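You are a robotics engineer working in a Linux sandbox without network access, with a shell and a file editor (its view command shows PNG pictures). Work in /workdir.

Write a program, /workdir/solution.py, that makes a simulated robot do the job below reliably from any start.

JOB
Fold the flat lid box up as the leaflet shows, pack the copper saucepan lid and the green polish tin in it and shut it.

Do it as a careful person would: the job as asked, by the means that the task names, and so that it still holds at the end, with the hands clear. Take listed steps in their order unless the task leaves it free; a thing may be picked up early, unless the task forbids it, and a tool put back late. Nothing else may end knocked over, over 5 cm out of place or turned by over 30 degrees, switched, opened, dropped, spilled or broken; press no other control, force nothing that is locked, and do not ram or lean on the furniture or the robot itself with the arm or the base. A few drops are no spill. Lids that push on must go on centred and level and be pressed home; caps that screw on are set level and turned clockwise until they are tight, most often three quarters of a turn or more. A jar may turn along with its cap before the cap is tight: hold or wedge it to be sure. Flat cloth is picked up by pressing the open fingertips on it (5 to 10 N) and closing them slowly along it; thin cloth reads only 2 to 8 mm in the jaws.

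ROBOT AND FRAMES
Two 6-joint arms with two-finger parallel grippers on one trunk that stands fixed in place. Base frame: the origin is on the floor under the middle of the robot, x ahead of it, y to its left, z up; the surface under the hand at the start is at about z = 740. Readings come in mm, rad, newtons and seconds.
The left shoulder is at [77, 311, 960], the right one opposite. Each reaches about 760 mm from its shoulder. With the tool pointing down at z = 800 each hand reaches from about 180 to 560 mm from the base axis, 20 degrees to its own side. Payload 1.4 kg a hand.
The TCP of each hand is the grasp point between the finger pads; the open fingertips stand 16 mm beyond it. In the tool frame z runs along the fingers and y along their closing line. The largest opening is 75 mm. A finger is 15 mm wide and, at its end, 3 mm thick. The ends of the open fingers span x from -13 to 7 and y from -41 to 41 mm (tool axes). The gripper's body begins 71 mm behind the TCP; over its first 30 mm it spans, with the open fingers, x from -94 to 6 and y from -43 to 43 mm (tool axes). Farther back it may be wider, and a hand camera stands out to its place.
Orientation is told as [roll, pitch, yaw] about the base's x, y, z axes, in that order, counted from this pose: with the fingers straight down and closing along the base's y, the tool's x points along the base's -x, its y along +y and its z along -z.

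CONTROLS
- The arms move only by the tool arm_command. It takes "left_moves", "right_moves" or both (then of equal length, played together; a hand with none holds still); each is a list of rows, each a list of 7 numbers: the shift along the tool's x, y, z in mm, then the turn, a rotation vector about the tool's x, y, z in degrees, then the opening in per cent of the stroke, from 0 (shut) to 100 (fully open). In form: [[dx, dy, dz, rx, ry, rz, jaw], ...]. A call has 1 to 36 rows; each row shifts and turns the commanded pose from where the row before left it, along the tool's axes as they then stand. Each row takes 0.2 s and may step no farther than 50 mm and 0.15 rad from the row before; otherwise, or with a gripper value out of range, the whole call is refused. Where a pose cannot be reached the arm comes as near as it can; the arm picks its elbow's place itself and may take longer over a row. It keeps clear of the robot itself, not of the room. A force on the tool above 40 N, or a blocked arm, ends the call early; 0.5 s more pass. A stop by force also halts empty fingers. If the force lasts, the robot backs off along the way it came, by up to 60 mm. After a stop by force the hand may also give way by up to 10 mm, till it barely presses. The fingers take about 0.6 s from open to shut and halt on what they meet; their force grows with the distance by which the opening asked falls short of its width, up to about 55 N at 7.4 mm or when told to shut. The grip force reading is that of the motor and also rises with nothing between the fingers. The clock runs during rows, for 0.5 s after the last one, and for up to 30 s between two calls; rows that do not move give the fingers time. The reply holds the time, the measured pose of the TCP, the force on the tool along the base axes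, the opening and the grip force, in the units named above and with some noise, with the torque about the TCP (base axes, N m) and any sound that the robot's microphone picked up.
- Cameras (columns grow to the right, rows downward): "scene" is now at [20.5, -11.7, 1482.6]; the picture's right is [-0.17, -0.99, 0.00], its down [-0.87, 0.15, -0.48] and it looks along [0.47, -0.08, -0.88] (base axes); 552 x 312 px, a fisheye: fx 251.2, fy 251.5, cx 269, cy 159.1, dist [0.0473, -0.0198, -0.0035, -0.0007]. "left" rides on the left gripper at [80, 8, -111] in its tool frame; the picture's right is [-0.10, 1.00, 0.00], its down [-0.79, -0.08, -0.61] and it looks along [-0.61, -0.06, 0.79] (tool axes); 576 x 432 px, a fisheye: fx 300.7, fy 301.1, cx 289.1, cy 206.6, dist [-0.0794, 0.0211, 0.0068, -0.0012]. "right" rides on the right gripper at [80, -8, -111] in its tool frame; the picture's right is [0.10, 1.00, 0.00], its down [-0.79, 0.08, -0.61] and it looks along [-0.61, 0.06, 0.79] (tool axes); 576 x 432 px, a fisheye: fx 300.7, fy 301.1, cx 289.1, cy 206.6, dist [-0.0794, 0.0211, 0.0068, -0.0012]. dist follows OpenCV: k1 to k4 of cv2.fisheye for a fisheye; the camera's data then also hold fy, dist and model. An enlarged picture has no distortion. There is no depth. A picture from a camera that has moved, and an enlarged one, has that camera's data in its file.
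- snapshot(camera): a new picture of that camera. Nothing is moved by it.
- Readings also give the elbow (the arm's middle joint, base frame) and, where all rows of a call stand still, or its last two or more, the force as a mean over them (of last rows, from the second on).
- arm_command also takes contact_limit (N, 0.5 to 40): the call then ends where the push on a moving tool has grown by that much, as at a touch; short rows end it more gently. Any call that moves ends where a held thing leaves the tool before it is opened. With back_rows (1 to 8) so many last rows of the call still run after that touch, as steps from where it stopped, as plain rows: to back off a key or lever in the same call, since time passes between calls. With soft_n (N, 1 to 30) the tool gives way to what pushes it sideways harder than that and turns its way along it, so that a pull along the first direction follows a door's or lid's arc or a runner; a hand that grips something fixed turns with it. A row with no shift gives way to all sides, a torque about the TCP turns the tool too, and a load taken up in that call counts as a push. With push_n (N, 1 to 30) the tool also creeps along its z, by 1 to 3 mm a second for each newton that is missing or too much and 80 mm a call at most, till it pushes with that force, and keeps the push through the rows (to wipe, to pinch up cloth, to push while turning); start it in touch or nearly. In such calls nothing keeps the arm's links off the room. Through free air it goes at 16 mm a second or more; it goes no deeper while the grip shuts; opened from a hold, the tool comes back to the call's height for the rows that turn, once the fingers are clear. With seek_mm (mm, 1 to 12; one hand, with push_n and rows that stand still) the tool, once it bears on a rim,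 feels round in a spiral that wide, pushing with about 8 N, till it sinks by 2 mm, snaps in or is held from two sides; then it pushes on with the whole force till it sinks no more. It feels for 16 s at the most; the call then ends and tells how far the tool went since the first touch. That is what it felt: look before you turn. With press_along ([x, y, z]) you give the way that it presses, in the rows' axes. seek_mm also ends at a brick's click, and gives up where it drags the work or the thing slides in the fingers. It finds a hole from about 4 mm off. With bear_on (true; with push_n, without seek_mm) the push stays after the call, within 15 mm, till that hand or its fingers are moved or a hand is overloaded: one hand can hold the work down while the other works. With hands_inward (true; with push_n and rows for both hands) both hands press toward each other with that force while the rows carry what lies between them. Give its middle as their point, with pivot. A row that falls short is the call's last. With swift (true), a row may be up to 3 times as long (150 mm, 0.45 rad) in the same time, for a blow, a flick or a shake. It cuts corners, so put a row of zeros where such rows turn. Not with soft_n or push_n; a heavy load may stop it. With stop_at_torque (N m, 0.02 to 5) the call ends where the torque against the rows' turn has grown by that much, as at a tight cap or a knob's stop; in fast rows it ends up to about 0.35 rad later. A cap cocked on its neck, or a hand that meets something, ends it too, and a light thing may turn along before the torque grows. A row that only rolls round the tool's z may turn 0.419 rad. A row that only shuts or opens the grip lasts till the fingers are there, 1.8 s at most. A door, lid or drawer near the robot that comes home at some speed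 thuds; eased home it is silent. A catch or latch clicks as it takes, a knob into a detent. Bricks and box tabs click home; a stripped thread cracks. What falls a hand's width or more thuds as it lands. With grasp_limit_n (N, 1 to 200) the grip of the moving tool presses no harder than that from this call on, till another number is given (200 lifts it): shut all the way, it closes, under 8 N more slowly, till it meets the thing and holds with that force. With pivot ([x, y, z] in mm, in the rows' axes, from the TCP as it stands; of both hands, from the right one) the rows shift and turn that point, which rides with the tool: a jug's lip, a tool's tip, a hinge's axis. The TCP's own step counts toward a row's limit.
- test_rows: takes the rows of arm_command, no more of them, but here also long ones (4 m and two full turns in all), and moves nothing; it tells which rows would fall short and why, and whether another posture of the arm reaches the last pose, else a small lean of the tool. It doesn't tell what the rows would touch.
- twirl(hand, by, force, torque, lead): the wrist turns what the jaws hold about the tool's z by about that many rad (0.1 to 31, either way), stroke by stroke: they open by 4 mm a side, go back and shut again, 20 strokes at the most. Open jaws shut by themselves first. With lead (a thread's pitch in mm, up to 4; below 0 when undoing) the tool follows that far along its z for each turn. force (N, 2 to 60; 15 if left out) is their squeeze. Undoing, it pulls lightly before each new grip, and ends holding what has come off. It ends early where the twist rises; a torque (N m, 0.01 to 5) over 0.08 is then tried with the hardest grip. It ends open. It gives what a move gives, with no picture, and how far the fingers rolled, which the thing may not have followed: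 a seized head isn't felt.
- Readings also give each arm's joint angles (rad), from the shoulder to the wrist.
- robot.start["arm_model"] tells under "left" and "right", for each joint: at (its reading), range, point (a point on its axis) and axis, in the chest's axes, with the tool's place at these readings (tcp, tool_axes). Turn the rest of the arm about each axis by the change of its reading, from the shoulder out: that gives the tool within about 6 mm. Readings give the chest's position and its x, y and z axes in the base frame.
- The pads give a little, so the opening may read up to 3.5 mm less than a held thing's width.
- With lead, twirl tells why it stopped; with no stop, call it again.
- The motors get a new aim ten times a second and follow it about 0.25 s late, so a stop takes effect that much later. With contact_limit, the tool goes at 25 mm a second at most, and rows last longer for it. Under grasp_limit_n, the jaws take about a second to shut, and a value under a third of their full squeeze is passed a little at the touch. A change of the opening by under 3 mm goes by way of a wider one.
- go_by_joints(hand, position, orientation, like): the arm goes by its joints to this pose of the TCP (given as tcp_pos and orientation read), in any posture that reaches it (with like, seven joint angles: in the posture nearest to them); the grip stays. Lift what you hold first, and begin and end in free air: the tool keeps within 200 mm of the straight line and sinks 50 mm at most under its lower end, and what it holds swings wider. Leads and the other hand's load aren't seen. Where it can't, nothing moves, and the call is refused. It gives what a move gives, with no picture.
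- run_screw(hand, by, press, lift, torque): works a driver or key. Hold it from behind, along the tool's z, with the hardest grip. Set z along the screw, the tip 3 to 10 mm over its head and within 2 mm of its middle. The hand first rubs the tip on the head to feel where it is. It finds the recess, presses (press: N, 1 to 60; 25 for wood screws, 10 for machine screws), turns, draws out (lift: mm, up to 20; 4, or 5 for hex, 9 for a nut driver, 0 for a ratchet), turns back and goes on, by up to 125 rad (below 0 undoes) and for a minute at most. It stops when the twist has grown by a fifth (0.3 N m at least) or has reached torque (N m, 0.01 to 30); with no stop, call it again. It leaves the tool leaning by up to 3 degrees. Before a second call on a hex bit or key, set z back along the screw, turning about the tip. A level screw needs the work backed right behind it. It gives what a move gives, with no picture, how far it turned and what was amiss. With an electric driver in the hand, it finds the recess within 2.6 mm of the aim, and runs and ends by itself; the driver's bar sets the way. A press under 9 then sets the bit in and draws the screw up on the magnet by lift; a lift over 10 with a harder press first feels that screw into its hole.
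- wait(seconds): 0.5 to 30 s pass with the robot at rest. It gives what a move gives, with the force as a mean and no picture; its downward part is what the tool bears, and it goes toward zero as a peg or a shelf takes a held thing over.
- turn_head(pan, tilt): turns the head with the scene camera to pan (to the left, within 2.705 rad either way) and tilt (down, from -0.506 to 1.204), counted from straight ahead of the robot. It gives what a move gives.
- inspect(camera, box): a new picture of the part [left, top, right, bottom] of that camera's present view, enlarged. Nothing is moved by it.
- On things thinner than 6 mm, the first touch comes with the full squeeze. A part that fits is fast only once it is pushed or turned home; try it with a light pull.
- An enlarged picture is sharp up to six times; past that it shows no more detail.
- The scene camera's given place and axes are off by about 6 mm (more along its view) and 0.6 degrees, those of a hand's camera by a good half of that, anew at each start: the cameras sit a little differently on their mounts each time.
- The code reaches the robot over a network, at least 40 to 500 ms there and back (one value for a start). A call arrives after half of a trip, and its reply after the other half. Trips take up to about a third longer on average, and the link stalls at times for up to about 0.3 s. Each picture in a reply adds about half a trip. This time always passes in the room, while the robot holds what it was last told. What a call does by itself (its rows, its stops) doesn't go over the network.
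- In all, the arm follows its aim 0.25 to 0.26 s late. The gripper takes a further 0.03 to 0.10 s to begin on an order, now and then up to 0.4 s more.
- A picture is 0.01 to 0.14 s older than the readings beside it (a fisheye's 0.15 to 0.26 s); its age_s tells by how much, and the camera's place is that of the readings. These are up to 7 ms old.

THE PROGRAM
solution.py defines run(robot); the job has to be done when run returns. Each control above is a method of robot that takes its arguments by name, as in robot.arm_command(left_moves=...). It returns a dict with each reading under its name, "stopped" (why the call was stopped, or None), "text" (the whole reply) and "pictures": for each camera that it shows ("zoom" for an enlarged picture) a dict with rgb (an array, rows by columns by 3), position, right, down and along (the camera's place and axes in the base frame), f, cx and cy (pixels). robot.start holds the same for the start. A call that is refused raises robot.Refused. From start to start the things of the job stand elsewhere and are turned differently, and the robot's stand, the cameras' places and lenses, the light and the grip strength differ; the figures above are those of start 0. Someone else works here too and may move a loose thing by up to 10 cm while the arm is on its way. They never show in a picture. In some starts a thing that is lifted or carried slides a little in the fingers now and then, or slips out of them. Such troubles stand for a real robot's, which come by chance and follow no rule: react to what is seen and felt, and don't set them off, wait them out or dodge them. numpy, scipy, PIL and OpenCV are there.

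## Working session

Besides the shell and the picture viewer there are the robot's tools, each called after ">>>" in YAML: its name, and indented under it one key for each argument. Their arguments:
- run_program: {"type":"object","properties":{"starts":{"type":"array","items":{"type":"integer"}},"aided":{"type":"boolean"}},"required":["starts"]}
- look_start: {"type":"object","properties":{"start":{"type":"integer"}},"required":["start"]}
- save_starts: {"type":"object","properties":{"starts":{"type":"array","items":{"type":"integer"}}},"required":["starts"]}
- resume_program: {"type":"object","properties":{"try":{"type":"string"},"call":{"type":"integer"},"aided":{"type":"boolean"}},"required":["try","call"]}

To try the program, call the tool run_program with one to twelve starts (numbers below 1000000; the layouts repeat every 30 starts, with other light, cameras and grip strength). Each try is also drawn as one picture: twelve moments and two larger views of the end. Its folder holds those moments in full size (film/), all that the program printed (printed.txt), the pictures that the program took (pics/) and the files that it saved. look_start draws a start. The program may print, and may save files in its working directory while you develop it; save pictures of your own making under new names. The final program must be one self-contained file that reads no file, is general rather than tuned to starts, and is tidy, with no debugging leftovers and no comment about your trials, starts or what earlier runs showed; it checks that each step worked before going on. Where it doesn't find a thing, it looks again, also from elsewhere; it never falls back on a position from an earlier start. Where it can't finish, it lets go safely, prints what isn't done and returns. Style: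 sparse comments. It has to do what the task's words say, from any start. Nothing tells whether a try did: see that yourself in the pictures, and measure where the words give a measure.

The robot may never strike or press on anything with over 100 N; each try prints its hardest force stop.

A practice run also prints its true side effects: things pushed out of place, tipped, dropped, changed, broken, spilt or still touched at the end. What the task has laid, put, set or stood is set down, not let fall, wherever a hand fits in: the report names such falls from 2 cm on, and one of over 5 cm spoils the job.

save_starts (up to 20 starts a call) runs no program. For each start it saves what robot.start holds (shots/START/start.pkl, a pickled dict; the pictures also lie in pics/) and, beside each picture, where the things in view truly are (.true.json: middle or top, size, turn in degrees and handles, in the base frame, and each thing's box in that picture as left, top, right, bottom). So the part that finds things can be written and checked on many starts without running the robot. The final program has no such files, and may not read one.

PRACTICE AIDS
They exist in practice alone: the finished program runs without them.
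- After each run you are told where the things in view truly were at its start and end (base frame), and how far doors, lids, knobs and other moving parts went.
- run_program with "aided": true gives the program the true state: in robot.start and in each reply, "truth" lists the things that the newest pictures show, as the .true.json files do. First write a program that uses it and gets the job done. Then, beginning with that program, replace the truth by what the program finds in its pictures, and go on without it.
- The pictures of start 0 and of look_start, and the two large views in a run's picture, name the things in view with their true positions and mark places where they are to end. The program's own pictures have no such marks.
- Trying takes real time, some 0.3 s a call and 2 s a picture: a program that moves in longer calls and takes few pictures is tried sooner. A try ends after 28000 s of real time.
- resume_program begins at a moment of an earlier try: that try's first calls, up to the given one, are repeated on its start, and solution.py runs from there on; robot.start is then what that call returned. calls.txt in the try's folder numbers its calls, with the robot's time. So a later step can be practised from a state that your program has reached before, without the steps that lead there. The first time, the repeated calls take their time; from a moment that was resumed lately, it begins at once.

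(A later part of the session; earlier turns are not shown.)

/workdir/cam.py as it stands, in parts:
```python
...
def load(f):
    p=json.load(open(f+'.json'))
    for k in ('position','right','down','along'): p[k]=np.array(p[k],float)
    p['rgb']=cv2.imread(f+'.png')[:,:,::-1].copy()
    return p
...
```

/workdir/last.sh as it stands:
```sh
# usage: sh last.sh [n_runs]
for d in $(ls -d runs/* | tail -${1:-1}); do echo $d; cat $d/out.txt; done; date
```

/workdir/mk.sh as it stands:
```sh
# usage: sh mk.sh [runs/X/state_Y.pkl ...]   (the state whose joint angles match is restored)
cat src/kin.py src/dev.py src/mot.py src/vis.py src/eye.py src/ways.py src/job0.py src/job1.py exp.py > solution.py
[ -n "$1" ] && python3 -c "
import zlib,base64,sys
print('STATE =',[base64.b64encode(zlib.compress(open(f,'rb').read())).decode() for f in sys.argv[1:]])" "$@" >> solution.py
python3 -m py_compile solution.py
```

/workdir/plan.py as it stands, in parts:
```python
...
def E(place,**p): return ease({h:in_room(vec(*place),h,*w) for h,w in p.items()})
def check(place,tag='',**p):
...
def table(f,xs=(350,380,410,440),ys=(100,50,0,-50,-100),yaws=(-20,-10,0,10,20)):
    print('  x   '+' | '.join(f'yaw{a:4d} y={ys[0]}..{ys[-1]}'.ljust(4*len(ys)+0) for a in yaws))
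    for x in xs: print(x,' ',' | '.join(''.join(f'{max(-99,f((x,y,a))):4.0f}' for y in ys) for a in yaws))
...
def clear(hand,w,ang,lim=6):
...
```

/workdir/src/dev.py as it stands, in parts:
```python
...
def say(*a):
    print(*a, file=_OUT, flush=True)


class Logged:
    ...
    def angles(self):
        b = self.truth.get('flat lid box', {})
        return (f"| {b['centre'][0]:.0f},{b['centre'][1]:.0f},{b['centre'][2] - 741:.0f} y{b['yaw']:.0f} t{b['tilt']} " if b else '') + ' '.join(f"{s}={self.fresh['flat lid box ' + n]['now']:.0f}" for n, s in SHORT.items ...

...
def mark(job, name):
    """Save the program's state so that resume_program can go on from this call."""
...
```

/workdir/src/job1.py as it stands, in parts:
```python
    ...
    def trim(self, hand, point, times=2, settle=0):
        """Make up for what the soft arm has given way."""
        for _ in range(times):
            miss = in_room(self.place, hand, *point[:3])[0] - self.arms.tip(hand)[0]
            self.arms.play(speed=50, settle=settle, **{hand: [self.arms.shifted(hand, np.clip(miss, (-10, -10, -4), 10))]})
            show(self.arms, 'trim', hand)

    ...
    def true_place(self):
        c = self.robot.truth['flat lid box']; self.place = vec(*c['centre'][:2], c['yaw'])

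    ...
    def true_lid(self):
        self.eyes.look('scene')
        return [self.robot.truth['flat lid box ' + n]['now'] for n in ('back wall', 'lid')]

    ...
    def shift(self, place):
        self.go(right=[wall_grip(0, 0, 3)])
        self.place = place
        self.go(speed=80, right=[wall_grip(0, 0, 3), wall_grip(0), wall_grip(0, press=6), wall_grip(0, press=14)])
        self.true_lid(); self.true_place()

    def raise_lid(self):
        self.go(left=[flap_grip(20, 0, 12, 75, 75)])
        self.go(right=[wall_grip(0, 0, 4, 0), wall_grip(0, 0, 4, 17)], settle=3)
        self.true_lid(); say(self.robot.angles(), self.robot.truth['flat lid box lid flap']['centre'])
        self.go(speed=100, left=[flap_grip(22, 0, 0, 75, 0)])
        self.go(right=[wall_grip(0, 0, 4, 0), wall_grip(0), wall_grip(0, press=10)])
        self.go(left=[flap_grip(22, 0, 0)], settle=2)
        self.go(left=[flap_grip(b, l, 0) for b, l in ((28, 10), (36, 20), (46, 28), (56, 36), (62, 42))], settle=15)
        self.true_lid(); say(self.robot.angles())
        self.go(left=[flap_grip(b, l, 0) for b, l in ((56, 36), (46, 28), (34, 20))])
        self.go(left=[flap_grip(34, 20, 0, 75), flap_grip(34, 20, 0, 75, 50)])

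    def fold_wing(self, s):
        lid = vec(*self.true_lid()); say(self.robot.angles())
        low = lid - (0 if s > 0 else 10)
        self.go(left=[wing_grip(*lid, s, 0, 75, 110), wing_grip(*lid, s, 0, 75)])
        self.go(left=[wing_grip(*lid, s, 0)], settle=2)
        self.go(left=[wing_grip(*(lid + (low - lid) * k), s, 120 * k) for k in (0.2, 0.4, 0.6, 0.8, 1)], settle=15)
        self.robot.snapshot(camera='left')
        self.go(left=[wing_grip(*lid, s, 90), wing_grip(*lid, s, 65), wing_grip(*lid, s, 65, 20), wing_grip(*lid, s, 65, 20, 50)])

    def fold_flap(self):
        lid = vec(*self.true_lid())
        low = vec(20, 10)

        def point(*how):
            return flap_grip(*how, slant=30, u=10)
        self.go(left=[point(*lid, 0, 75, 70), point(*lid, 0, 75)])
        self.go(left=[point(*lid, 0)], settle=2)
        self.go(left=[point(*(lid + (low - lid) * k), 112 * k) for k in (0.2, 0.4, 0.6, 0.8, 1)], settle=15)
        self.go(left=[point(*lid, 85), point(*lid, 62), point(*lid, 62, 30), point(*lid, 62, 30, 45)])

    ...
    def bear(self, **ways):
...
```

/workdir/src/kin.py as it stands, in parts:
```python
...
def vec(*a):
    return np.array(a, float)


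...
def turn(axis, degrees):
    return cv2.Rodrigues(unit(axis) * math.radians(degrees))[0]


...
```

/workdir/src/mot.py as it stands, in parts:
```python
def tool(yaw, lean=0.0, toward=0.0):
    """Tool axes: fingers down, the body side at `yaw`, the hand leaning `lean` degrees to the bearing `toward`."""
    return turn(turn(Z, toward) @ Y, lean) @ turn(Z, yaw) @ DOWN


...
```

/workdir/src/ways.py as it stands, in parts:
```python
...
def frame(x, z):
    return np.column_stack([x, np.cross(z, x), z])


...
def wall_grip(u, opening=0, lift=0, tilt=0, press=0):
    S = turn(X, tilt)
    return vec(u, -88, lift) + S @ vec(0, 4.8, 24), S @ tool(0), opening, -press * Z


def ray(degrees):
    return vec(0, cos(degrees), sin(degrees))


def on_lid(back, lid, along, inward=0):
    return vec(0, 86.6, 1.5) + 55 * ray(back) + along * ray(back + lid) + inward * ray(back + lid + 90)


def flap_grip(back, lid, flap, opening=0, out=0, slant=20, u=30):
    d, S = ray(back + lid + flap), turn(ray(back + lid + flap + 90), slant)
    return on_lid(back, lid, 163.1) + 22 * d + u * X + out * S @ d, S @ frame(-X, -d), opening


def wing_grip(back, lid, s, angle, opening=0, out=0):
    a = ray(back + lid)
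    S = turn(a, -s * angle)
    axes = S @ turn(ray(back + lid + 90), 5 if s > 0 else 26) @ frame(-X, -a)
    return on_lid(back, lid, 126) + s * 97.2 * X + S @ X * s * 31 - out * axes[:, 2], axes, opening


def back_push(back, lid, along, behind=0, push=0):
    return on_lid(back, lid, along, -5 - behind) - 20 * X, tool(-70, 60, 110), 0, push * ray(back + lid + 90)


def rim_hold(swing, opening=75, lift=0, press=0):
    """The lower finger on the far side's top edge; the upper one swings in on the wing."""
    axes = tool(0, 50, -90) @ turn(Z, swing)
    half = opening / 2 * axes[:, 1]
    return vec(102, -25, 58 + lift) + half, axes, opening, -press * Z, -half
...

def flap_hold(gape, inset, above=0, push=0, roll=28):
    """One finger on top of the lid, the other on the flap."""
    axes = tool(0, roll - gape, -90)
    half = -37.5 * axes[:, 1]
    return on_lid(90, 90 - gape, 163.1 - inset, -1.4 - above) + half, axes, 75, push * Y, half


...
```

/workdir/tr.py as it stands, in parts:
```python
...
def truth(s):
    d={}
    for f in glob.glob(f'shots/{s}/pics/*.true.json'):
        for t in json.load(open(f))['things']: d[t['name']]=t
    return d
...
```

```bash
cd /workdir
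cat > f2.py <<'E'
exec(open('plan.py').read())
def wg(back, lid, s, angle, flip, slant, opening=0, out=0, r=34, l=126):
    a = ray(back + lid)
    S = turn(a, -s * angle)
    axes = S @ turn(ray(back + lid + 90), -s*slant) @ frame(X if flip else -X, -a)
    return on_lid(back, lid, l) + s * 97.2 * X + S @ X * s * r - out * axes[:, 2], axes, opening
for s in (1,-1):
  for flip in (0,1):
    for slant in (0,15,30,45,60):
      for B in ((23,18),(40,30)):
        best=[]
        for x in (360,400,440,480):
          for y in (-90,-45,0,45):
            for yaw in (-30,-20,-10,0,10,20,30):
              e=min(E((x,y,yaw),left=wg(*B,s,a,flip,slant)) for a in (65,110,158))
              best.append((round(min(e,E((x,y,yaw),right=wall_grip(0)))),x,y,yaw))
        best.sort(reverse=True)
        print(s,flip,slant,B,best[:3],sum(b[0]>10 for b in best),clear('left',wg(*B,s,158,flip,slant),{'back':B[0],'lid':B[1],'wing+':-90,'wing-':-90},2))
E
python3 f2.py
```

```text
1 0 0 (23, 18) [(41, 440, -90, 30), (33, 400, -90, 30), (22, 400, -45, 30)] 7 lid/A(x-1,z-27):-0 flap/A(x-5,z-57):-9 flap/body(x-5,z-76):-5
1 0 0 (40, 30) [(70, 360, -90, 30), (60, 400, -90, 30), (55, 360, -45, 30)] 15 lid/A(x-1,z-27):-0 flap/A(x-5,z-57):-9 flap/body(x-5,z-76):-5
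1 0 15 (23, 18) [(46, 440, -90, 30), (34, 400, -90, 20), (32, 400, -90, 30)] 12 flap/A(x-5,z-57):-2 flap/body(x-31,z-76):-11
1 0 15 (40, 30) [(42, 360, 45, 30), (42, 360, 0, 30), (41, 360, -45, 30)] 12 flap/A(x-5,z-57):-2 flap/body(x-31,z-76):-11
1 0 30 (23, 18) [(46, 440, -90, 30), (43, 400, -90, 20), (38, 400, -90, 30)] 17 flap/body(x-5,z-76):-12
1 0 30 (40, 30) [(6, 360, 45, 30), (1, 360, 0, 30), (-5, 360, -45, 30)] 0 flap/body(x-5,z-76):-12
1 0 45 (23, 18) [(35, 400, -90, 30), (34, 400, -45, 30), (26, 360, -90, 20)] 8 lid/body(x-50,z-89):-7 flap/body(x-50,z-89):-8
1 0 45 (40, 30) [(-35, 360, 45, 30), (-48, 360, 0, 30), (-58, 360, 45, -10)] 0 lid/body(x-50,z-89):-7 flap/body(x-50,z-89):-8
1 0 60 (23, 18) [(5, 360, 45, 30), (5, 360, 0, 30), (5, 360, -45, 30)] 0 lid/body(x-50,z-89):-9 flap/body(x-5,z-76):-0
1 0 60 (40, 30) [(-78, 360, 45, 0), (-79, 360, 45, -10), (-82, 360, 45, 10)] 0 lid/body(x-50,z-89):-9 flap/body(x-5,z-76):-1
1 1 0 (23, 18) [(44, 360, 45, 10), (41, 360, 0, 0), (39, 360, 45, 0)] 20 lid/A(x-33,z-27):1 lid/B(x-23,z-14):-6 flap/A(x-25,z-27):1 flap/B(x-5,z-57):-13 flap/body(x-5,z-76):-6
1 1 0 (40, 30) [(19, 360, 45, -10), (6, 360, 0, -10), (5, 400, 0, -10)] 1 lid/A(x-33,z-27):1 lid/B(x-23,z-14):-6 flap/A(x-25,z-27):1 flap/B(x-5,z-57):-13 flap/body(x-5,z-76):-6
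1 1 15 (23, 18) [(36, 360, 45, 10), (35, 360, 0, 0), (32, 400, 45, 10)] 17 lid/B(x-23,z-14):-5 flap/B(x-20,z-57):-11 flap/body(x-5,z-76):-3
1 1 15 (40, 30) [(5, 360, 45, -10), (-1, 360, 0, -10), (-4, 400, 45, 0)] 0 lid/B(x-23,z-14):-5 flap/B(x-20,z-57):-11 flap/body(x-5,z-76):-3
1 1 30 (23, 18) [(27, 360, 45, 10), (24, 400, 45, 10), (21, 360, 0, 0)] 8 lid/B(x-23,z-14):-1 flap/B(x-48,z-42):-10 flap/body(x-5,z-76):-13
1 1 30 (40, 30) [(-16, 360, 45, 0), (-28, 360, 0, 0), (-31, 400, 45, 10)] 0 lid/B(x-23,z-14):-1 flap/B(x-48,z-42):-10 flap/body(x-5,z-76):-13
1 1 45 (23, 18) [(17, 360, 45, 10), (4, 400, 0, 10), (4, 360, 0, 10)] 1 flap/B(x-50,z-57):-5 flap/body(x-31,z-76):-11
1 1 45 (40, 30) [(-45, 360, 45, 10), (-58, 400, 45, 20), (-59, 360, 45, -20)] 0 flap/B(x-50,z-57):-5 flap/body(x-31,z-76):-11
1 1 60 (23, 18) [(-7, 360, 45, 10), (-9, 360, 45, 20), (-9, 360, 0, 10)] 0 flap/body(x-31,z-76):-7
1 1 60 (40, 30) [(-75, 360, 45, -20), (-79, 360, 45, -30), (-80, 360, 45, 20)] 0 flap/body(x-31,z-76):-7
-1 0 0 (23, 18) [(18, 360, 45, -10), (16, 360, 45, -20), (14, 360, 0, -20)] 5 lid/A(x-23,z-14):-6 lid/B(x-33,z-27):1 flap/A(x-5,z-57):-13 flap/B(x-25,z-27):1 flap/body(x-5,z-76):-6
-1 0 0 (40, 30) [(-16, 440, 45, -30), (-16, 400, 45, -30), (-16, 360, 45, -30)] 0 lid/A(x-23,z-14):-6 lid/B(x-33,z-27):1 flap/A(x-5,z-57):-13 flap/B(x-25,z-27):1 flap/body(x-5,z-76):-6
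-1 0 15 (23, 18) [(13, 360, 45, -10), (9, 400, 45, -10), (6, 360, 0, -20)] 1 lid/A(x-23,z-14):-5 flap/A(x-20,z-57):-11 flap/body(x-5,z-76):-3
-1 0 15 (40, 30) [(-22, 440, 45, -30), (-23, 400, 45, -30), (-24, 360, 45, -30)] 0 lid/A(x-23,z-14):-5 flap/A(x-20,z-57):-11 flap/body(x-5,z-76):-3
-1 0 30 (23, 18) [(-2, 360, 45, -10), (-4, 360, 45, 0), (-5, 360, 0, -10)] 0 lid/A(x-23,z-14):-1 flap/A(x-48,z-42):-10 flap/body(x-5,z-76):-13
-1 0 30 (40, 30) [(-34, 360, 45, -30), (-37, 400, 45, -30), (-43, 400, 0, -30)] 0 lid/A(x-23,z-14):-1 flap/A(x-48,z-42):-10 flap/body(x-5,z-76):-13
-1 0 45 (23, 18) [(-9, 360, 45, 0), (-17, 400, 45, 0), (-19, 360, -45, -10)] 0 flap/A(x-50,z-57):-5 flap/body(x-31,z-76):-11
-1 0 45 (40, 30) [(-54, 360, 45, -30), (-58, 360, 45, -20), (-61, 400, 45, -20)] 0 flap/A(x-50,z-57):-5 flap/body(x-31,z-76):-11
-1 0 60 (23, 18) [(-25, 360, 45, 10), (-25, 360, 0, 0), (-26, 400, 45, 10)] 0 flap/body(x-31,z-76):-7
-1 0 60 (40, 30) [(-76, 360, 45, -20), (-78, 360, 45, -10), (-85, 400, 45, -10)] 0 flap/body(x-31,z-76):-7
-1 1 0 (23, 18) [(52, 440, -90, 0), (52, 400, -90, 0), (48, 440, -45, 10)] 18 lid/B(x-1,z-27):-0 flap/B(x-5,z-57):-9 flap/body(x-5,z-76):-5
-1 1 0 (40, 30) [(86, 400, -90, 10), (83, 400, -45, 10), (80, 400, -90, 20)] 74 lid/B(x-1,z-27):-0 flap/B(x-5,z-57):-9 flap/body(x-5,z-76):-5
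-1 1 15 (23, 18) [(53, 440, -90, 0), (50, 440, -45, 10), (50, 440, -90, 10)] 40 flap/B(x-5,z-57):-2 flap/body(x-31,z-76):-11
-1 1 15 (40, 30) [(57, 400, -45, 30), (56, 400, 0, 20), (55, 360, -45, 10)] 59 flap/B(x-5,z-57):-2 flap/body(x-31,z-76):-11
-1 1 30 (23, 18) [(44, 440, -90, 10), (37, 440, -45, 20), (37, 440, -90, 20)] 30 flap/body(x-5,z-76):-12
-1 1 30 (40, 30) [(32, 360, 45, 20), (30, 360, 45, 30), (30, 360, 0, 30)] 20 flap/body(x-5,z-76):-12
-1 1 45 (23, 18) [(30, 440, -90, 20), (29, 440, -45, 30), (29, 440, -90, 30)] 19 lid/body(x-50,z-89):-7 flap/body(x-50,z-89):-8
-1 1 45 (40, 30) [(7, 360, 45, 30), (6, 360, 45, 20), (0, 360, 0, 30)] 0 lid/body(x-50,z-89):-7 flap/body(x-50,z-89):-8
-1 1 60 (23, 18) [(14, 440, -45, 30), (14, 440, -90, 30), (12, 400, 45, 30)] 6 lid/body(x-50,z-89):-9 flap/body(x-5,z-76):-0
-1 1 60 (40, 30) [(-20, 360, 45, 30), (-21, 360, 45, 20), (-31, 360, 0, 30)] 0 lid/body(x-50,z-89):-9 flap/body(x-5,z-76):-1
```

```bash
cd /workdir && cat > f2.py <<'E'
exec(open('plan.py').read())
def wg(back, lid, s, angle, flip, slant, opening=0, out=0, r=34, l=126):
    a = ray(back + lid)
    S = turn(a, -s * angle)
    axes = S @ turn(ray(back + lid + 90), -s*slant) @ frame(X if flip else -X, -a)
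    return on_lid(back, lid, l) + s * 97.2 * X + S @ X * s * r - out * axes[:, 2], axes, opening
for B in ((35,20),(45,20),(50,25),(50,35)):
  for slant in (0,12):
    best=[]
    for x in (340,370,400,430,460):
      for y in (-150,-120,-90,-60,-30,0,30):
        for yaw in (0,10,15,20,25,30,40):
          e=[min(E((x,y,yaw),left=wg(*B,s,a,s<0,slant,0,o)) for a,o in ((0,50),(0,0),(80,0),(158,0),(90,50))) for s in (1,-1)]+[E((x,y,yaw),right=wall_grip(0))]
          best.append((round(min(e)),x,y,yaw,[round(k) for k in e]))
    best.sort(reverse=True)
    print(slant,B,best[:3],sum(b[0]>10 for b in best))
E
python3 f2.py
```

```text
0 (35, 20) [(16, 460, -120, 20, [20, 16, 48]), (16, 460, -150, 20, [29, 16, 54]), (13, 460, -150, 15, [13, 14, 61])] 4
12 (35, 20) [(-3, 460, -60, 20, [-1, -3, 30]), (-3, 460, -90, 20, [9, -3, 40]), (-3, 460, -120, 20, [13, -3, 48])] 0
0 (45, 20) [(42, 460, -150, 30, [52, 42, 42]), (40, 460, -120, 25, [40, 45, 42]), (38, 430, -150, 20, [38, 41, 79])] 62
12 (45, 20) [(24, 460, -120, 40, [29, 25, 24]), (21, 460, -150, 40, [21, 25, 32]), (21, 430, -90, 25, [21, 23, 62])] 31
0 (50, 25) [(40, 430, -90, 40, [40, 45, 43]), (35, 430, -120, 40, [35, 37, 53]), (34, 400, 0, 30, [36, 34, 44])] 68
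12 (50, 25) [(17, 400, 0, 40, [17, 22, 30]), (14, 400, 30, 40, [20, 22, 14]), (14, 400, -30, 40, [14, 20, 45])] 3
0 (50, 35) [(22, 370, 30, 30, [22, 25, 52]), (21, 370, 30, 40, [28, 21, 38]), (21, 370, 0, 40, [26, 21, 55])] 15
12 (50, 35) [(1, 340, 30, 40, [3, 1, 61]), (-1, 340, 30, 30, [-1, 2, 76]), (-2, 340, 0, 40, [-2, 1, 77])] 0
```

```bash
cd /workdir && cat > f2.py <<'E'
exec(open('plan.py').read())
def wg(back, lid, s, angle, flip, slant, opening=0, out=0, r=34, l=126):
    a = ray(back + lid)
    S = turn(a, -s * angle)
    axes = S @ turn(ray(back + lid + 90), -s*slant) @ frame(X if flip else -X, -a)
    return on_lid(back, lid, l) + s * 97.2 * X + S @ X * s * r - out * axes[:, 2], axes, opening
kw=dict(xs=(370,400,430,460),ys=(0,-30,-60,-90,-120),yaws=(10,15,20,25,30))
for B in ((45,20),(48,22)):
    print(B)
    table(lambda P:min([min(E(P,left=wg(*B,s,a,s<0,3,0,o)) for a,o in ((0,40),(0,0),(80,0),(158,0),(90,40))) for s in (1,-1)]+[E(P,right=wall_grip(0))]),**kw)
print('raise')
for slant,u in ((20,30),(0,0),(-10,0)):
  print(slant,u)
  table(lambda P:min(E(P,left=flap_grip(*k,slant=slant,u=u),right=wall_grip(0)) for k in ((20,0,12,75,75),(22,0,0),(46,20,0),(80,35,-30))),**kw)
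print('flap')
for slant,u in ((30,10),(15,10),(0,0),(-15,0)):
  print(slant,u)
  table(lambda P:min(E(P,left=flap_grip(*k,slant=slant,u=u),right=wall_grip(0)) for k in ((45,20,0,75,50),(35,15,55),(25,10,112),(38,18,62,30,45))),**kw)
E
python3 f2.py
```

```text
(45, 20)
  x   yaw  10 y=0..-120    | yaw  15 y=0..-120    | yaw  20 y=0..-120    | yaw  25 y=0..-120    | yaw  30 y=0..-120   
370    -26 -14  -3   7  15 |  -12   1  12  14  14 |    4   7   7   7   7 |    0   0   0   0   0 |   -5  -5  -5  -5  -5
400    -37 -18  -8   2  10 |  -15  -4   7  16  24 |   -0  11  21  23  23 |   15  18  18  18  18 |   13  13  13  13  13
430    -49 -30 -15 -13 -17 |  -18  -7   2  11  12 |   -4   7  17  26  34 |   11  22  32  32  32 |   18  28  28  28  28
460    -58 -40 -39 -41 -44 |  -29 -14 -11 -12 -16 |   -6   3  13  16  13 |   -1  12  23  33  35 |   -8   5  17  27  35
(48, 22)
  x   yaw  10 y=0..-120    | yaw  15 y=0..-120    | yaw  20 y=0..-120    | yaw  25 y=0..-120    | yaw  30 y=0..-120   
370    -18  -7   3  12  17 |   -4   7  17  22  22 |   10  16  16  16  16 |   10  10  10  10  10 |    4   4   4   4   4
400    -22 -11 -10 -17 -13 |   -8   2  12  20  17 |    6  16  26  33  33 |   21  28  28  28  28 |   23  23  23  23  23
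430    -35 -23 -25 -30 -35 |  -11 -10 -17 -14 -11 |    2  12  21  22  14 |   16  26  35  36  28 |   18  32  39  39  39
460    -50 -50 -53 -57 -62 |  -25 -26 -27 -31 -36 |  -19 -16 -14 -11 -10 |   -1  12  23  17   6 |   -8   5  17  27  19
raise
20 30
  x   yaw  10 y=0..-120    | yaw  15 y=0..-120    | yaw  20 y=0..-120    | yaw  25 y=0..-120    | yaw  30 y=0..-120   
370     -7  -7  -7  -7  -9 |  -17 -17 -17 -17 -17 |  -35 -35 -35 -35 -35 |  -35 -35 -35 -35 -54 |  -38 -38 -38 -99 -99
400     16  13  11  -2 -19 |  -12 -12 -12 -12 -19 |  -17 -17 -17 -17 -18 |  -35 -35 -35 -35 -35 |  -35 -35 -35 -62 -99
430     18  16  -0 -18 -37 |   14  14   1 -17 -36 |  -14 -14 -14 -16 -35 |  -17 -17 -17 -17 -35 |  -35 -35 -35 -35 -49
460     12  -3 -19 -37 -55 |   14  -4 -18 -36 -54 |    6  -7 -17 -35 -53 |  -16 -16 -17 -34 -53 |  -17 -17 -17 -35 -54
0 0
  x   yaw  10 y=0..-120    | yaw  15 y=0..-120    | yaw  20 y=0..-120    | yaw  25 y=0..-120    | yaw  30 y=0..-120   
370      9   2 -12 -29 -30 |   -9  -9  -9 -29 -26 |  -35 -35 -35 -35 -35 |  -35 -35 -35 -35 -35 |  -35 -35 -35 -35 -35
400     -2 -20 -29 -30 -48 |    2 -11 -29 -27 -43 |  -13 -13 -29 -27 -38 |  -35 -35 -35 -35 -35 |  -35 -35 -35 -35 -35
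430    -31 -29 -34 -50 -68 |  -28 -29 -29 -45 -63 |  -14 -29 -27 -40 -58 |  -15 -29 -27 -35 -53 |  -35 -35 -35 -35 -48
460    -29 -41 -56 -71 -88 |  -29 -36 -50 -66 -83 |  -29 -31 -45 -61 -78 |  -29 -27 -40 -56 -73 |  -29 -27 -35 -51 -68
-10 0
  x   yaw  10 y=0..-120    | yaw  15 y=0..-120    | yaw  20 y=0..-120    | yaw  25 y=0..-120    | yaw  30 y=0..-120   
370    -16 -34 -40 -37 -48 |   -9 -20 -39 -36 -40 |  -23 -23 -29 -35 -32 |  -35 -35 -35 -35 -35 |  -35 -35 -35 -35 -35
400    -44 -42 -39 -51 -68 |  -38 -41 -38 -43 -60 |  -21 -40 -37 -36 -52 |  -28 -28 -36 -33 -45 |  -35 -35 -35 -35 -37
430    -42 -43 -57 -73 -89 |  -41 -39 -50 -65 -81 |  -40 -38 -42 -57 -73 |  -39 -37 -34 -49 -65 |  -36 -35 -33 -41 -57
460    -54 -67 -80 -95 -99 |  -47 -59 -73 -87 -99 |  -39 -51 -65 -79 -95 |  -37 -44 -57 -71 -87 |  -36 -36 -49 -63 -79
flap
30 10
  x   yaw  10 y=0..-120    | yaw  15 y=0..-120    | yaw  20 y=0..-120    | yaw  25 y=0..-120    | yaw  30 y=0..-120   
370     29  25  15   1 -14 |   16  13   2 -12 -26 |    6   1  -9 -22 -35 |   -2  -9 -18 -30 -43 |  -11 -19 -27 -37 -50
400     39  29  17   1 -16 |   26  16   1 -13 -29 |   14   2 -11 -25 -40 |    2  -8 -21 -34 -48 |   -9 -17 -29 -41 -56
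430     42  31  18  -0 -19 |   29  16   0 -16 -34 |   16   1 -14 -29 -47 |    2 -11 -25 -39 -57 |   -9 -21 -34 -48 -66
460     22  32  17  -3 -26 |   14  16  -2 -21 -44 |    6  -2 -18 -35 -59 |   -1 -15 -30 -47 -72 |  -13 -26 -40 -57 -86
15 10
  x   yaw  10 y=0..-120    | yaw  15 y=0..-120    | yaw  20 y=0..-120    | yaw  25 y=0..-120    | yaw  30 y=0..-120   
370      6  -2 -12 -26 -41 |   -0  -8 -19 -31 -46 |   -7 -14 -24 -36 -49 |  -12 -20 -28 -39 -52 |  -18 -25 -32 -42 -55
400      5  -5 -17 -33 -52 |   -2 -11 -24 -39 -57 |   -8 -18 -30 -43 -60 |  -14 -23 -34 -47 -64 |  -19 -27 -38 -50 -68
430      1  -9 -25 -44 -80 |   -5 -18 -32 -50 -87 |  -12 -25 -38 -55 -85 |  -19 -30 -43 -58 -85 |  -24 -35 -47 -61 -85
460     -5 -19 -39 -72 -76 |  -11 -27 -45 -81 -84 |  -20 -34 -51 -83 -90 |  -27 -40 -56 -82 -95 |  -32 -45 -59 -82 -99
0 0
  x   yaw  10 y=0..-120    | yaw  15 y=0..-120    | yaw  20 y=0..-120    | yaw  25 y=0..-120    | yaw  30 y=0..-120   
370    -22 -30 -40 -55 -80 |  -23 -31 -40 -53 -84 |  -25 -32 -40 -51 -69 |  -26 -32 -40 -49 -64 |  -27 -33 -40 -48 -61
400    -29 -40 -56 -77 -93 |  -30 -40 -53 -81 -96 |  -31 -40 -51 -70 -84 |  -32 -39 -49 -64 -86 |  -32 -39 -48 -60 -89
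430    -43 -66 -73 -89 -91 |  -42 -56 -77 -94 -95 |  -41 -53 -81 -83 -99 |  -41 -51 -67 -84 -99 |  -40 -49 -62 -87 -99
460    -67 -81 -84 -87 -89 |  -72 -73 -89 -92 -93 |  -62 -77 -94 -96 -97 |  -57 -81 -83 -99 -99 |  -54 -70 -84 -99 -99
-15 0
  x   yaw  10 y=0..-120    | yaw  15 y=0..-120    | yaw  20 y=0..-120    | yaw  25 y=0..-120    | yaw  30 y=0..-120   
370    -53 -65 -90 -89 -99 |  -49 -57 -69 -92 -91 |  -44 -51 -60 -75 -92 |  -41 -46 -53 -63 -84 |  -38 -42 -48 -55 -67
400    -87 -87 -87 -99 -99 |  -66 -90 -90 -99 -99 |  -58 -68 -92 -91 -99 |  -52 -59 -71 -93 -91 |  -47 -53 -61 -75 -92
430    -84 -95 -97 -98 -99 |  -87 -87 -99 -99 -99 |  -90 -90 -92 -99 -99 |  -71 -92 -91 -99 -99 |  -61 -71 -93 -92 -99
460    -91 -93 -95 -97 -99 |  -95 -97 -98 -99 -99 |  -94 -99 -99 -99 -99 |  -90 -98 -99 -99 -99 |  -92 -91 -99 -99 -99
```

```bash
cd /workdir && python3 - <<'E'
import re
s=open('src/ways.py').read()
a=s.index('def wing_grip'); b=s.index('def flap_hold')
s=s[:a]+'''def wing_grip(back, lid, s, angle, opening=0, out=0):
    a = ray(back + lid)
    S = turn(a, -s * angle)
    axes = S @ turn(ray(back + lid + 90), -3 * s) @ frame(-s * X, -a)
    return on_lid(back, lid, 126) + s * 97.2 * X + S @ X * s * 33 - out * axes[:, 2], axes, opening


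def lid_push(back, lid, along, behind=0, push=0):
    """The upper, open finger on the lid's outside; the lower one ends behind the back wall."""
    axes, n = tool(0, np.interp(back + lid, (100, 150), (60, 45)), 90), ray(back + lid + 90)
    half = -37.5 * axes[:, 1]
    return on_lid(back, lid, along, -3 - behind) - half, axes, 75, push * n, half


'''+s[b:]
open('src/ways.py','w').write(s)
E
cat > f2.py <<'E'
exec(open('plan.py').read())
K=((23,18,200,0),(23,18,185,35),(23,18,145,35),(23,18,145),(38,28,140),(48,35,130),(45,20,40,20),(45,20,30),(70,24,25),(92,22,25),(90,45,45),(90,62,55))
for P in ((410,-15,-8),(410,-40,20)):
  for k in K:
    check(P,str(k),left=lid_push(*k),right=wall_grip(0)); print('     ',clear('left',lid_push(*k),{'back':k[0],'lid':k[1],'back ear+':90,'back ear-':90},1))
E
python3 f2.py | cut -c1-150
```

```text
(23, 18, 200, 0) l q[ 17  73  37 107 142  43.] lim-19 spare10 low125 minx393 r q[27 46 87 47 90 35.] lim41 spare102 low103 minx322 gap291 ease-39
      flap/A(x-10,z6):-2
(23, 18, 185, 35) l q[ 18  80  31 106 141  45.] lim-18 spare6 low88 minx395 r q[27 46 87 47 90 35.] lim41 spare102 low103 minx322 gap302 ease-38
      
(23, 18, 145, 35) l q[ 15  75  48  92 143  40.] lim-4 spare22 low62 minx390 r q[27 46 87 47 90 35.] lim41 spare102 low103 minx322 gap274 ease-8
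      
(23, 18, 145) l q[ 12  68  56  88 144  37.] lim-0 spare34 low89 minx387 r q[27 46 87 47 90 35.] lim41 spare102 low103 minx322 gap249 ease-0
      lid/A(x-15,z-3):-3 flap/A(x-48,z-42):-6
(38, 28, 140) l q[  5  55  68  79 147  25.] lim9 spare57 low135 minx379 r q[27 46 87 47 90 35.] lim41 spare102 low103 minx322 gap194 ease19
      lid/A(x-7,z13):-0
(48, 35, 130) l q[ -1  49  76  67 149  14.] lim21 spare75 low144 minx372 r q[27 46 87 47 90 35.] lim41 spare102 low103 minx322 gap152 ease43
      lid/A(x-7,z13):1
(45, 20, 40, 20) l q[  2  63  76  58 149  19.] lim30 spare73 low40 minx375 r q[27 46 87 47 90 35.] lim41 spare102 low103 minx322 gap175 ease62
      table:-0
(45, 20, 30) l q[ -1  61  79  52 149  14.] lim29 spare82 low39 minx372 r q[27 46 87 47 90 35.] lim41 spare102 low103 minx322 gap155 ease60
      lid/A(x-7,z13):-0 table:-1
(70, 24, 25) l q[ -5  57  85  43 150   5.] lim28 spare95 low51 minx368 r q[27 46 87 47 90 35.] lim41 spare102 low103 minx322 gap120 ease59
      
(92, 22, 25) l q[-10  53  88  36 146  -3.] lim32 spare105 low62 minx363 r q[27 46 87 47 90 35.] lim41 spare102 low103 minx322 gap95 ease68
      
(90, 45, 45) l q[-14  49  89  36 139  -9.] lim39 spare107 low84 minx359 r q[27 46 87 47 90 35.] lim41 spare102 low103 minx322 gap73 ease63
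      
(90, 62, 55) l q[-17  48  88  35 134 -13.] lim44 spare106 low88 minx356 r q[27 46 87 47 90 35.] lim41 spare102 low103 minx322 gap56 ease46
      
(23, 18, 200, 0) l q[ 26  18 133  39 149  12.] lim29 spare257 low125 minx191 r q[25 53 73 53 90  5.] lim35 spare68 low103 minx366 gap291 ease10
      flap/A(x-10,z6):-2
(23, 18, 185, 35) l q[ 29  27 133  35 149  17.] lim29 spare257 low88 minx187 r q[25 53 73 53 90  5.] lim35 spare68 low103 minx366 gap302 ease-4
      
(23, 18, 145, 35) l q[ 22  30 138  16 150   4.] lim28 spare275 low62 minx198 r q[25 53 73 53 90  5.] lim35 spare68 low103 minx366 gap274 ease6
      
(23, 18, 145) l q[ 17  22 140  12 150  -6.] lim28 spare284 low89 minx205 r q[25 53 73 53 90  5.] lim35 spare68 low103 minx366 gap249 ease14
      lid/A(x-15,z-3):-3 flap/A(x-48,z-42):-6
(38, 28, 140) l q[  4  11 142   2 146 -30.] lim32 spare291 low135 minx226 r q[25 53 73 53 90  5.] lim35 spare68 low103 minx366 gap194 ease44
      lid/A(x-7,z13):-0
(48, 35, 130) l q[ -5  12 141  -9 142 -43.] lim34 spare286 low144 minx242 r q[25 53 73 53 90  5.] lim35 spare68 low103 minx366 gap152 ease62
      lid/A(x-7,z13):1
(45, 20, 40, 20) l q[ -1  36 144 -32 144 -38.] lim31 spare298 low40 minx235 r q[25 53 73 53 90  5.] lim35 spare68 low103 minx366 gap175 ease43
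      table:-0
(45, 20, 30) l q[ -5  37 143 -37 142 -43.] lim32 spare293 low39 minx242 r q[25 53 73 53 90  5.] lim35 spare68 low103 minx366 gap155 ease51
      lid/A(x-7,z13):-0 table:-1
(70, 24, 25) l q[-11  36 140 -38 138 -51.] lim35 spare284 low51 minx254 r q[25 53 73 53 90  5.] lim35 spare68 low103 minx366 gap120 ease62
      
(92, 22, 25) l q[-17  34 136 -31 132 -53.] lim39 spare265 low62 minx265 r q[25 53 73 53 90  5.] lim35 spare68 low103 minx366 gap95 ease68
      
(90, 45, 45) l q[-21  30 130 -17 125 -53.] lim45 spare243 low84 minx274 r q[25 53 73 53 90  5.] lim35 spare68 low103 minx366 gap73 ease63
      
(90, 62, 55) l q[-24  31 124 -10 121 -53.] lim51 spare222 low88 minx282 r q[25 53 73 53 90  5.] lim35 spare68 low103 minx366 gap56 ease46
      
```

```bash
cd /workdir && grep MARK runs/042_start21/out.txt | cut -c1-110; python3 - <<'E'
s=open('src/job1.py').read()
a=s.index('    def fold_wing'); b=s.index('    def fold_flap')
s=s[:a]+'''    def stand_lid(self):
        back, lid = self.true_lid()
        self.go(left=[lid_push(back, lid, 235, 10), lid_push(back, lid, 200, 35), lid_push(back, lid, 145, 35)])
        self.go(speed=100, left=[lid_push(*k) for k in ((back, lid, 145), (38, 28, 130), (48, 33, 100), (58, 30, 60, 0, 1), (68, 27, 35, 0, 2))])
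        self.go(speed=60, left=[lid_push(*k) for k in ((78, 26, 25, 0, 3), (90, 26, 25, 0, 4))])
        self.trim('left', lid_push(91, 26, 25), 1, 12)
        self.true_lid(); say(self.robot.angles())
        self.go(left=[lid_push(70, 22, 40), lid_push(50, 20, 70, 20), lid_push(50, 20, 200, 40)])

    def fold_wing(self, s):
        lid = vec(*self.true_lid()); say(self.robot.angles()); self.true_place()
        self.go(left=[wing_grip(*lid, s, 0, 75, 100)])
        self.go(left=[wing_grip(*lid, s, 0, 75)])
        self.go(left=[wing_grip(*lid, s, 0)], settle=2)
        for a in (40, 80, 120, 140, 150):
            self.bear(left=[wing_grip(*lid, s, a - 20 * (a < 130)), wing_grip(*lid, s, a)])
        self.bear(left=[wing_grip(*lid, s, 160)], settle=15)
        self.robot.snapshot(camera='left'); self.true_lid(); say(self.robot.angles())
        self.bear(left=[wing_grip(*lid, s, a) for a in (140, 120, 100, 88)] + [wing_grip(*lid, s, 88, 20), wing_grip(*lid, s, 88, 20, 100)])

'''+s[b:]
open('src/job1.py','w').write(s)
E
cat > exp.py <<'E'


def go(job, a, robot):
    job.true_place()
    job.stand_lid()
    job.shift(vec(420, -55, 27))
    mark(job, 'stood')
    job.fold_wing(1)
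    mark(job, 'wing')
    job.fold_wing(-1)
    job.true_lid()
E
cat > f2.py <<'E'
exec(open('plan.py').read())
for s in (1,-1):
  for k in ((0,75,100),(0,),(80,),(160,),(88,20,100)): check((420,-55,27),str(k),left=wing_grip(49,20,s,*k),right=wall_grip(0))
for k in ((25,18,235,10),(25,18,200,35),(50,20,200,40)): check((410,-10,10),str(k),left=lid_push(*k))
E
python3 f2.py | cut -c1-150; sh mk.sh runs/042_start21/state_raised.pkl
```

```text
== MARK carried call 178 time 325.0 | 410,-16,0 y10 t0 S-=89 S+=89 FE+=90 BE-=90 BE+=97 FW=90 WT=87 IW=94
== MARK raised call 188 time 347.0 | 408,-13,0 y10 t0 S-=89 S+=89 FE+=90 BE-=90 BE+=97 FW=90 WT=87 IW=94 BW=25
== MARK wing call 194 time 362.1 | 408,-14,0 y10 t0 S-=89 S+=89 BE+=97 FW=90 WT=87 IW=94 BW=23 LID=18 W+=65
== MARK wing2 call 212 time 396.5 | 402,-16,0 y-5 t0 S-=89 S+=89 FE-=90 FE+=90 BE-=90 BE+=97 FW=90 WT=87 IW=94
== MARK end call 221 time 412.1 | 418,-17,0 y-11 t0 S-=89 S+=89 BE-=90 BE+=97 FW=90 WT=87 IW=94 BW=23 LID=18 W
(0, 75, 100) l q[ -4  29  65  78 109 -32.] lim10 spare50 low178 minx363 r q[24 56 67 56 90 -3.] lim32 spare55 low103 minx388 gap216 ease22
(0,) l q[ -9  32  81  57 109 -37.] lim31 spare86 low178 minx374 r q[24 56 67 56 90 -3.] lim32 spare55 low103 minx388 gap182 ease55
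(80,) l q[-23  31  76  59 102  28.] lim29 spare75 low178 minx384 r q[24 56 67 56 90 -3.] lim32 spare55 low103 minx388 gap114 ease55
(160,) l q[-30   9 111  41  98 101.] lim17 spare176 low178 minx290 r q[24 56 67 56 90 -3.] lim32 spare55 low103 minx388 gap136 ease36
(88, 20, 100) l q[-22  26  62  78 102  38.] lim10 spare45 low178 minx373 r q[24 56 67 56 90 -3.] lim32 spare55 low103 minx388 gap164 ease20
(0, 75, 100) l q[-71 -18 118  60  84  83.] lim28 spare197 low178 minx88 r q[24 56 67 56 90 -3.] lim32 spare55 low103 minx388 gap194 ease55
(0,) l q[-69  -8 131  36  85  85.] lim33 spare247 low178 minx109 r q[24 56 67 56 90 -3.] lim32 spare55 low103 minx388 gap154 ease36
(80,) l q[-55   9 107  47  92  18.] lim41 spare160 low178 minx182 r q[24 56 67 56 90 -3.] lim32 spare55 low103 minx388 gap84 ease55
(160,) l q[-35   6 114  43 102 -44.] lim45 spare187 low178 minx198 r q[24 56 67 56 90 -3.] lim32 spare55 low103 minx388 gap131 ease55
(88, 20, 100) l q[-52   3  92  68  93  13.] lim20 spare115 low178 minx192 r q[24 56 67 56 90 -3.] lim32 spare55 low103 minx388 gap132 ease42
(25, 18, 235, 10) l q[ 31  38  97  77 144  37.] lim11 spare131 low148 minx255 ease24
(25, 18, 200, 35) l q[ 30  42 101  67 145  35.] lim21 spare142 low106 minx257 ease44
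(50, 20, 200, 40) l q[ 17  24 106  62 149  14.] lim26 spare160 low178 minx270 ease55
```

>>> resume_program:
  try: "042_start21"
  call: 188
  aided: true

```text
start 21: the program ran to its end; ended at 366 s after 13 calls; force stops 0; side effects: lid box front is still touched; lid box inner is still touched; picture: runs/044_start21/film.png
truly, at the start (base frame, mm): flat lid box middle [379.0, -1.0, 741.0], turned -12.0 degrees; copper saucepan lid middle [353.0, 476.0, 755.0], turned -112.0 degrees; flat lid box inside top [380.0, 1.0, 743.0], turned -12.0 degrees; green polish tin middle [512.0, -229.0, 749.0], turned -179.0 degrees; flat lid box inner wall middle [344.0, -173.0, 741.0], turned to -0.0 degrees (shut 90.0, open 0.0); flat lid box wall top middle [350.0, -143.0, 741.0], turned to -0.0 degrees (shut 90.0, open 0.0); flat lid box left lid wing middle [309.0, 245.0, 741.0], turned to 0.0 degrees (shut 90.0, open 0.0); flat lid box lid flap middle [445.0, 320.0, 741.0], turned to 0.0 degrees (shut 90.0, open 0.0); flat lid box front wall middle [357.0, -113.0, 741.0], turned to -0.0 degrees (shut 90.0, open 0.0); flat lid box left front ear middle [230.0, -85.0, 741.0], turned to -0.0 degrees (shut 90.0, open 0.0); flat lid box right front ear middle [483.0, -137.0, 741.0], turned to -0.0 degrees (shut 90.0, open 0.0); flat lid box lid middle [424.0, 218.0, 741.0], turned to 0.0 degrees (shut 90.0, open 0.0); flat lid box left back ear middle [276.0, 135.0, 741.0], turned to 0.0 degrees (shut 90.0, open 0.0)
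truly, at the end (base frame, mm): flat lid box middle [419.0, -55.0, 741.0], turned 27.0 degrees; flat lid box inside top [418.0, -54.0, 743.0], turned 27.0 degrees; green polish tin middle [512.0, -229.0, 749.0], turned -179.0 degrees; flat lid box inner wall middle [455.0, -127.0, 770.0], turned to 93.9 degrees (shut 90.0, open 0.0); flat lid box front wall middle [457.0, -132.0, 769.0], turned to 90.0 degrees (shut 90.0, open 0.0); flat lid box wall top middle [456.0, -129.0, 797.0], turned to 86.6 degrees (shut 90.0, open 0.0); flat lid box right front ear middle [521.0, -97.0, 769.0], turned to 89.6 degrees (shut 90.0, open 0.0); flat lid box left front ear middle [391.0, -162.0, 769.0], turned to 89.6 degrees (shut 90.0, open 0.0); flat lid box right side middle [510.0, -9.0, 769.0], turned to 89.1 degrees (shut 90.0, open 0.0); flat lid box left side middle [328.0, -101.0, 769.0], turned to 89.1 degrees (shut 90.0, open 0.0); flat lid box right lid wing middle [443.0, 162.0, 841.0], turned to 0.2 degrees (shut 90.0, open 0.0); flat lid box right back ear middle [448.0, 49.0, 769.0], turned to 97.0 degrees (shut 90.0, open 0.0); flat lid box left back ear middle [317.0, -13.0, 769.0], turned to 90.0 degrees (shut 90.0, open 0.0); flat lid box lid flap middle [309.0, 164.0, 921.0], turned to 0.4 degrees (shut 90.0, open 0.0); flat lid box back wall middle [370.0, 43.0, 757.0], turned to 34.8 degrees (shut 90.0, open 0.0); flat lid box lid middle [338.0, 107.0, 838.0], turned to 18.0 degrees (shut 90.0, open 0.0)
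truly, parts that move: flat lid box inner wall turns from 90 (shut) to 0 (open) degrees: -0 at the start, -0 to 93.9 on the way, 93.9 at the end; flat lid box wall top turns from 90 (shut) to 0 (open) degrees: -0 at the start, -0 to 87.4 on the way, 86.6 at the end; flat lid box left lid wing turns from 90 (shut) to 0 (open) degrees: 0 at the start, 0 to 0.6 on the way, 0.5 at the end; flat lid box lid flap turns from 90 (shut) to 0 (open) degrees: 0 at the start, -2.5 to 1 on the way, 0.4 at the end; flat lid box front wall turns from 90 (shut) to 0 (open) degrees: -0 at the start, -0 to 90.3 on the way, 90 at the end; flat lid box left front ear turns from 90 (shut) to 0 (open) degrees: -0 at the start, -0 to 89.9 on the way, 89.6 at the end; flat lid box right front ear turns from 90 (shut) to 0 (open) degrees: -0 at the start, -0 to 89.9 on the way, 89.6 at the end; flat lid box lid turns from 90 (shut) to 0 (open) degrees: 0 at the start, -1.1 to 41.8 on the way, 18 at the end
```

```bash
cd /workdir && sh last.sh
```

```text
runs/044_start21
191  l at [ 2.5 287.6 63.7] o75.0 g0 err [3 -1 2] F [-2 -2 2]  | 408,-13,0 y10 t0 S-=89 S+=89 FE-=90 FE+=90 BE+=97 FW=90 WT=87 IW=94 LID=18
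192  l at [ 1.9 124.5 62.7] o75.0 g0 err [2 -1 7] F [0 3 4]  | 408,-14,0 BE-=90 BW=62 LID=37
193  l at [1.2 96.4 54.7] o75.0 g0 err [1 -3 7] F [-1 1 0]  | BW=84 LID=36
194 trim l at [0.7 98.7 52 ] o75.0 g0 err [1 -4 8] F [-2 1 4]  | BW=85 LID=34
| 408,-14,0 y10 t0 S-=89 S+=89 FE-=90 FE+=90 BE-=90 BE+=97 FW=90 WT=87 IW=94 BW=85 LID=34
196  l at [ 2.5 250.6 185.5] o75.0 g0 err [2 0 1] F [-3 -2 -1]  | LID=20
197  r at [ 1.7 -83.6 26.9] o8.6 g55 err [1 -1 -0] F [6 1 -2]  | 407,-14,1 LID=18
198  r at [ 0.8 -83.9 23.2] o8.6 g55 err [-0 -1 11] F [-6 1 14]  | 419,-55,0 y27 BE-=90
== MARK stood call 199 time 363.9 | 419,-55,0 y27 t0 S-=89 S+=89 FE-=90 FE+=90 BE-=90 BE+=97 FW=90 WT=87 IW=94 LID=18
| 419,-55,0 y27 t0 S-=89 S+=89 FE-=90 FE+=90 BE-=90 BE+=97 FW=90 WT=87 IW=94 LID=18
<run_path>.Stopped: left hand out of reach, approached as far as the arm can: row 7 (row 7: joint 4 at its end (1 is at the shoulder); short by 17.0 mm and 0.07 rad)
 [236, 973, 901, 746, 306]
201 crash l at [121 120.5 244.7] o75.0 g0 err [0 0 0] F [-7 6 -3] r at [ 0.7 -83.8 23.3] o8.6 g55 err [-0 -1 11] F [-4 1 14]  | BW=35
== MARK end call 201 time 366.3 | 419,-55,0 y27 t0 S-=89 S+=89 FE-=90 FE+=90 BE-=90 BE+=97 FW=90 WT=87 IW=94 BW=35
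real time 23.35185670852661 calls 201
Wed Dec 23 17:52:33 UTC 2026
```

```bash
cd /workdir && cat > f2.py <<'E'
exec(open('plan.py').read())
def wg(back, lid, s, angle, slant, opening=0, side=0, r=34, l=126):
    a = ray(back + lid)
    S = turn(a, -s * angle)
    axes = S @ turn(ray(back + lid + 90), -s*slant) @ frame(-s*X, -a)
    return on_lid(back, lid, l) + s * 97.2 * X + S @ X * s * (r+side), axes, opening
for B in ((25,18),(35,18),(40,20)):
    best=[]
    for x in (370,400,430,460):
      for y in (-150,-120,-90,-60,-30,0):
        for yaw in (10,15,20,25,30,35,40):
          P=(x,y,yaw); e=[]
          for s in (1,-1):
            e.append(max((round(min(E(P,left=wg(*B,s,0,sl)),E(P,left=wg(*B,s,0,sl,75,40)),E(P,left=wg(*B,s,88,sl,20,40)),E(P,left=wg(B[0]+d,B[1]+d,s,158,sl)))),sl,d) for sl in (0,10,20) for d in (-5,0,5,12)))
          best.append((min(e[0][0],e[1][0],round(E(P,right=wall_grip(0)))),P,e))
    best.sort(reverse=True)
    print(B,sum(b[0]>10 for b in best)); [print('   ',b) for b in best[:4]]
E
python3 f2.py
```

```text
(25, 18) 0
    (-19, (460, -150, 10), [(-2, 0, 12), (-19, 0, 12)])
    (-24, (460, -120, 10), [(-4, 0, 12), (-24, 0, 12)])
    (-28, (460, 0, 40), [(69, 20, 12), (-28, 20, 12)])
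    (-28, (460, 0, 35), [(47, 10, 12), (-28, 20, 12)])
(35, 18) 0
    (-12, (460, -90, 15), [(9, 0, 12), (-12, 0, 12)])
    (-12, (460, -120, 15), [(10, 0, 12), (-12, 0, 12)])
    (-12, (460, -150, 15), [(8, 0, 12), (-12, 0, 12)])
    (-15, (460, -60, 15), [(6, 0, 12), (-15, 0, 12)])
(40, 20) 0
    (3, (460, -30, 20), [(18, 0, 12), (3, 0, 12)])
    (3, (460, -60, 20), [(21, 0, 12), (3, 0, 12)])
    (3, (460, -90, 20), [(21, 0, 12), (3, 0, 12)])
    (3, (460, -120, 20), [(19, 0, 5), (3, 0, 12)])
```

```bash
cd /workdir && python3 - <<'E'
s=open('src/job1.py').read()
a=s.index('    def raise_lid'); b=s.index('    def fold_wing')
s=s[:a]+'''    def raise_lid(self):
        self.go(left=[lid_push(14.5, 0, 250)])
        self.go(right=[wall_grip(0, 0, 4, 0), wall_grip(0, 0, 4, 19)], settle=2)
        self.true_lid(); say(self.robot.angles(), self.robot.truth['flat lid box lid flap']['centre'])
        self.go(speed=120, left=[lid_push(19, 0, 175)])
        self.go(left=[lid_push(19, 5, 180), lid_push(21, 10, 183), lid_push(26, 18, 180)], right=[wall_grip(0, 0, 4, 0), wall_grip(0), wall_grip(0, press=12)])
        self.go(speed=120, left=[lid_push(*k) for k in ((34, 24, 160), (42, 32, 140), (52, 42, 135), (60, 52, 135, 0, 1))], settle=10)
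        self.true_lid(); say(self.robot.angles())
        self.go(speed=100, left=[lid_push(*k) for k in ((55, 38, 110), (58, 32, 60, 0, 1), (68, 30, 20, 0, 2), (80, 30, 10, 0, 4), (91, 30, 10, 0, 5))], settle=20)
        self.true_lid(); say(self.robot.angles())
        self.go(left=[lid_push(65, 26, 30), lid_push(44, 26, 70, 20), lid_push(44, 26, 200, 40)])

'''+s[b:]
open('src/job1.py','w').write(s)
E
cat > exp.py <<'E'


def go(job, a, robot):
    job.true_place()
    job.raise_lid()
    job.shift(vec(420, -55, 27))
    mark(job, 'stood')
    job.fold_wing(1)
    mark(job, 'wing')
    job.fold_wing(-1)
    job.true_lid()
E
cat > f2.py <<'E'
exec(open('plan.py').read())
for k in ((14.5,0,250),(19,0,175),(68,30,20)): check((410,-16,10),str(k),left=lid_push(*k)); print(lid_push(*k)[0]-lid_push(*k)[4])
E
python3 f2.py | cut -c1-150; sh mk.sh runs/042_start21/state_carried.pkl; python3 - <<'E'
import pickle
L=pickle.load(open('/workdir/runs/044_start21/log.pkl','rb'))
for n,kw,r in L: print(n,[ (t['name'][13:],t.get('now')) for t in r.get('truth',[]) if 'back wall' in t['name'] or t['name'].endswith('box lid')], list(r.get('pictures',{})))
E
```

```text
(14.5, 0, 250) l q[ 39  58  88  74 139  48.] lim14 spare105 low48 minx244 ease29
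[ -0. 420.  10.]
(19, 0, 175) l q[ 28  50 103  55 145  33.] lim33 spare149 low46 minx257 ease66
[ -0. 343.   9.]
(68, 30, 20) l q[ -5  41 124  -8 147 -28.] lim31 spare220 low46 minx292 ease65
[ -0. 145.   8.]
wait [('lid', 17.6), ('back wall', 24.7)] []
snapshot [('lid', 17.6), ('back wall', 24.7)] ['scene']
arm_command [('lid', 17.6)] []
arm_command [('back wall', 61.6), ('lid', 37.2)] []
arm_command [('back wall', 84.1), ('lid', 35.8)] []
arm_command [('back wall', 84.7), ('lid', 34.0)] []
snapshot [('back wall', 84.7), ('lid', 34.0)] ['scene']
arm_command [('lid', 19.7)] []
arm_command [('lid', 18.1)] []
arm_command [('lid', 18.0)] []
snapshot [('lid', 18.0)] ['scene']
snapshot [('lid', 18.0)] ['scene']
arm_command [('back wall', 34.8)] []
```

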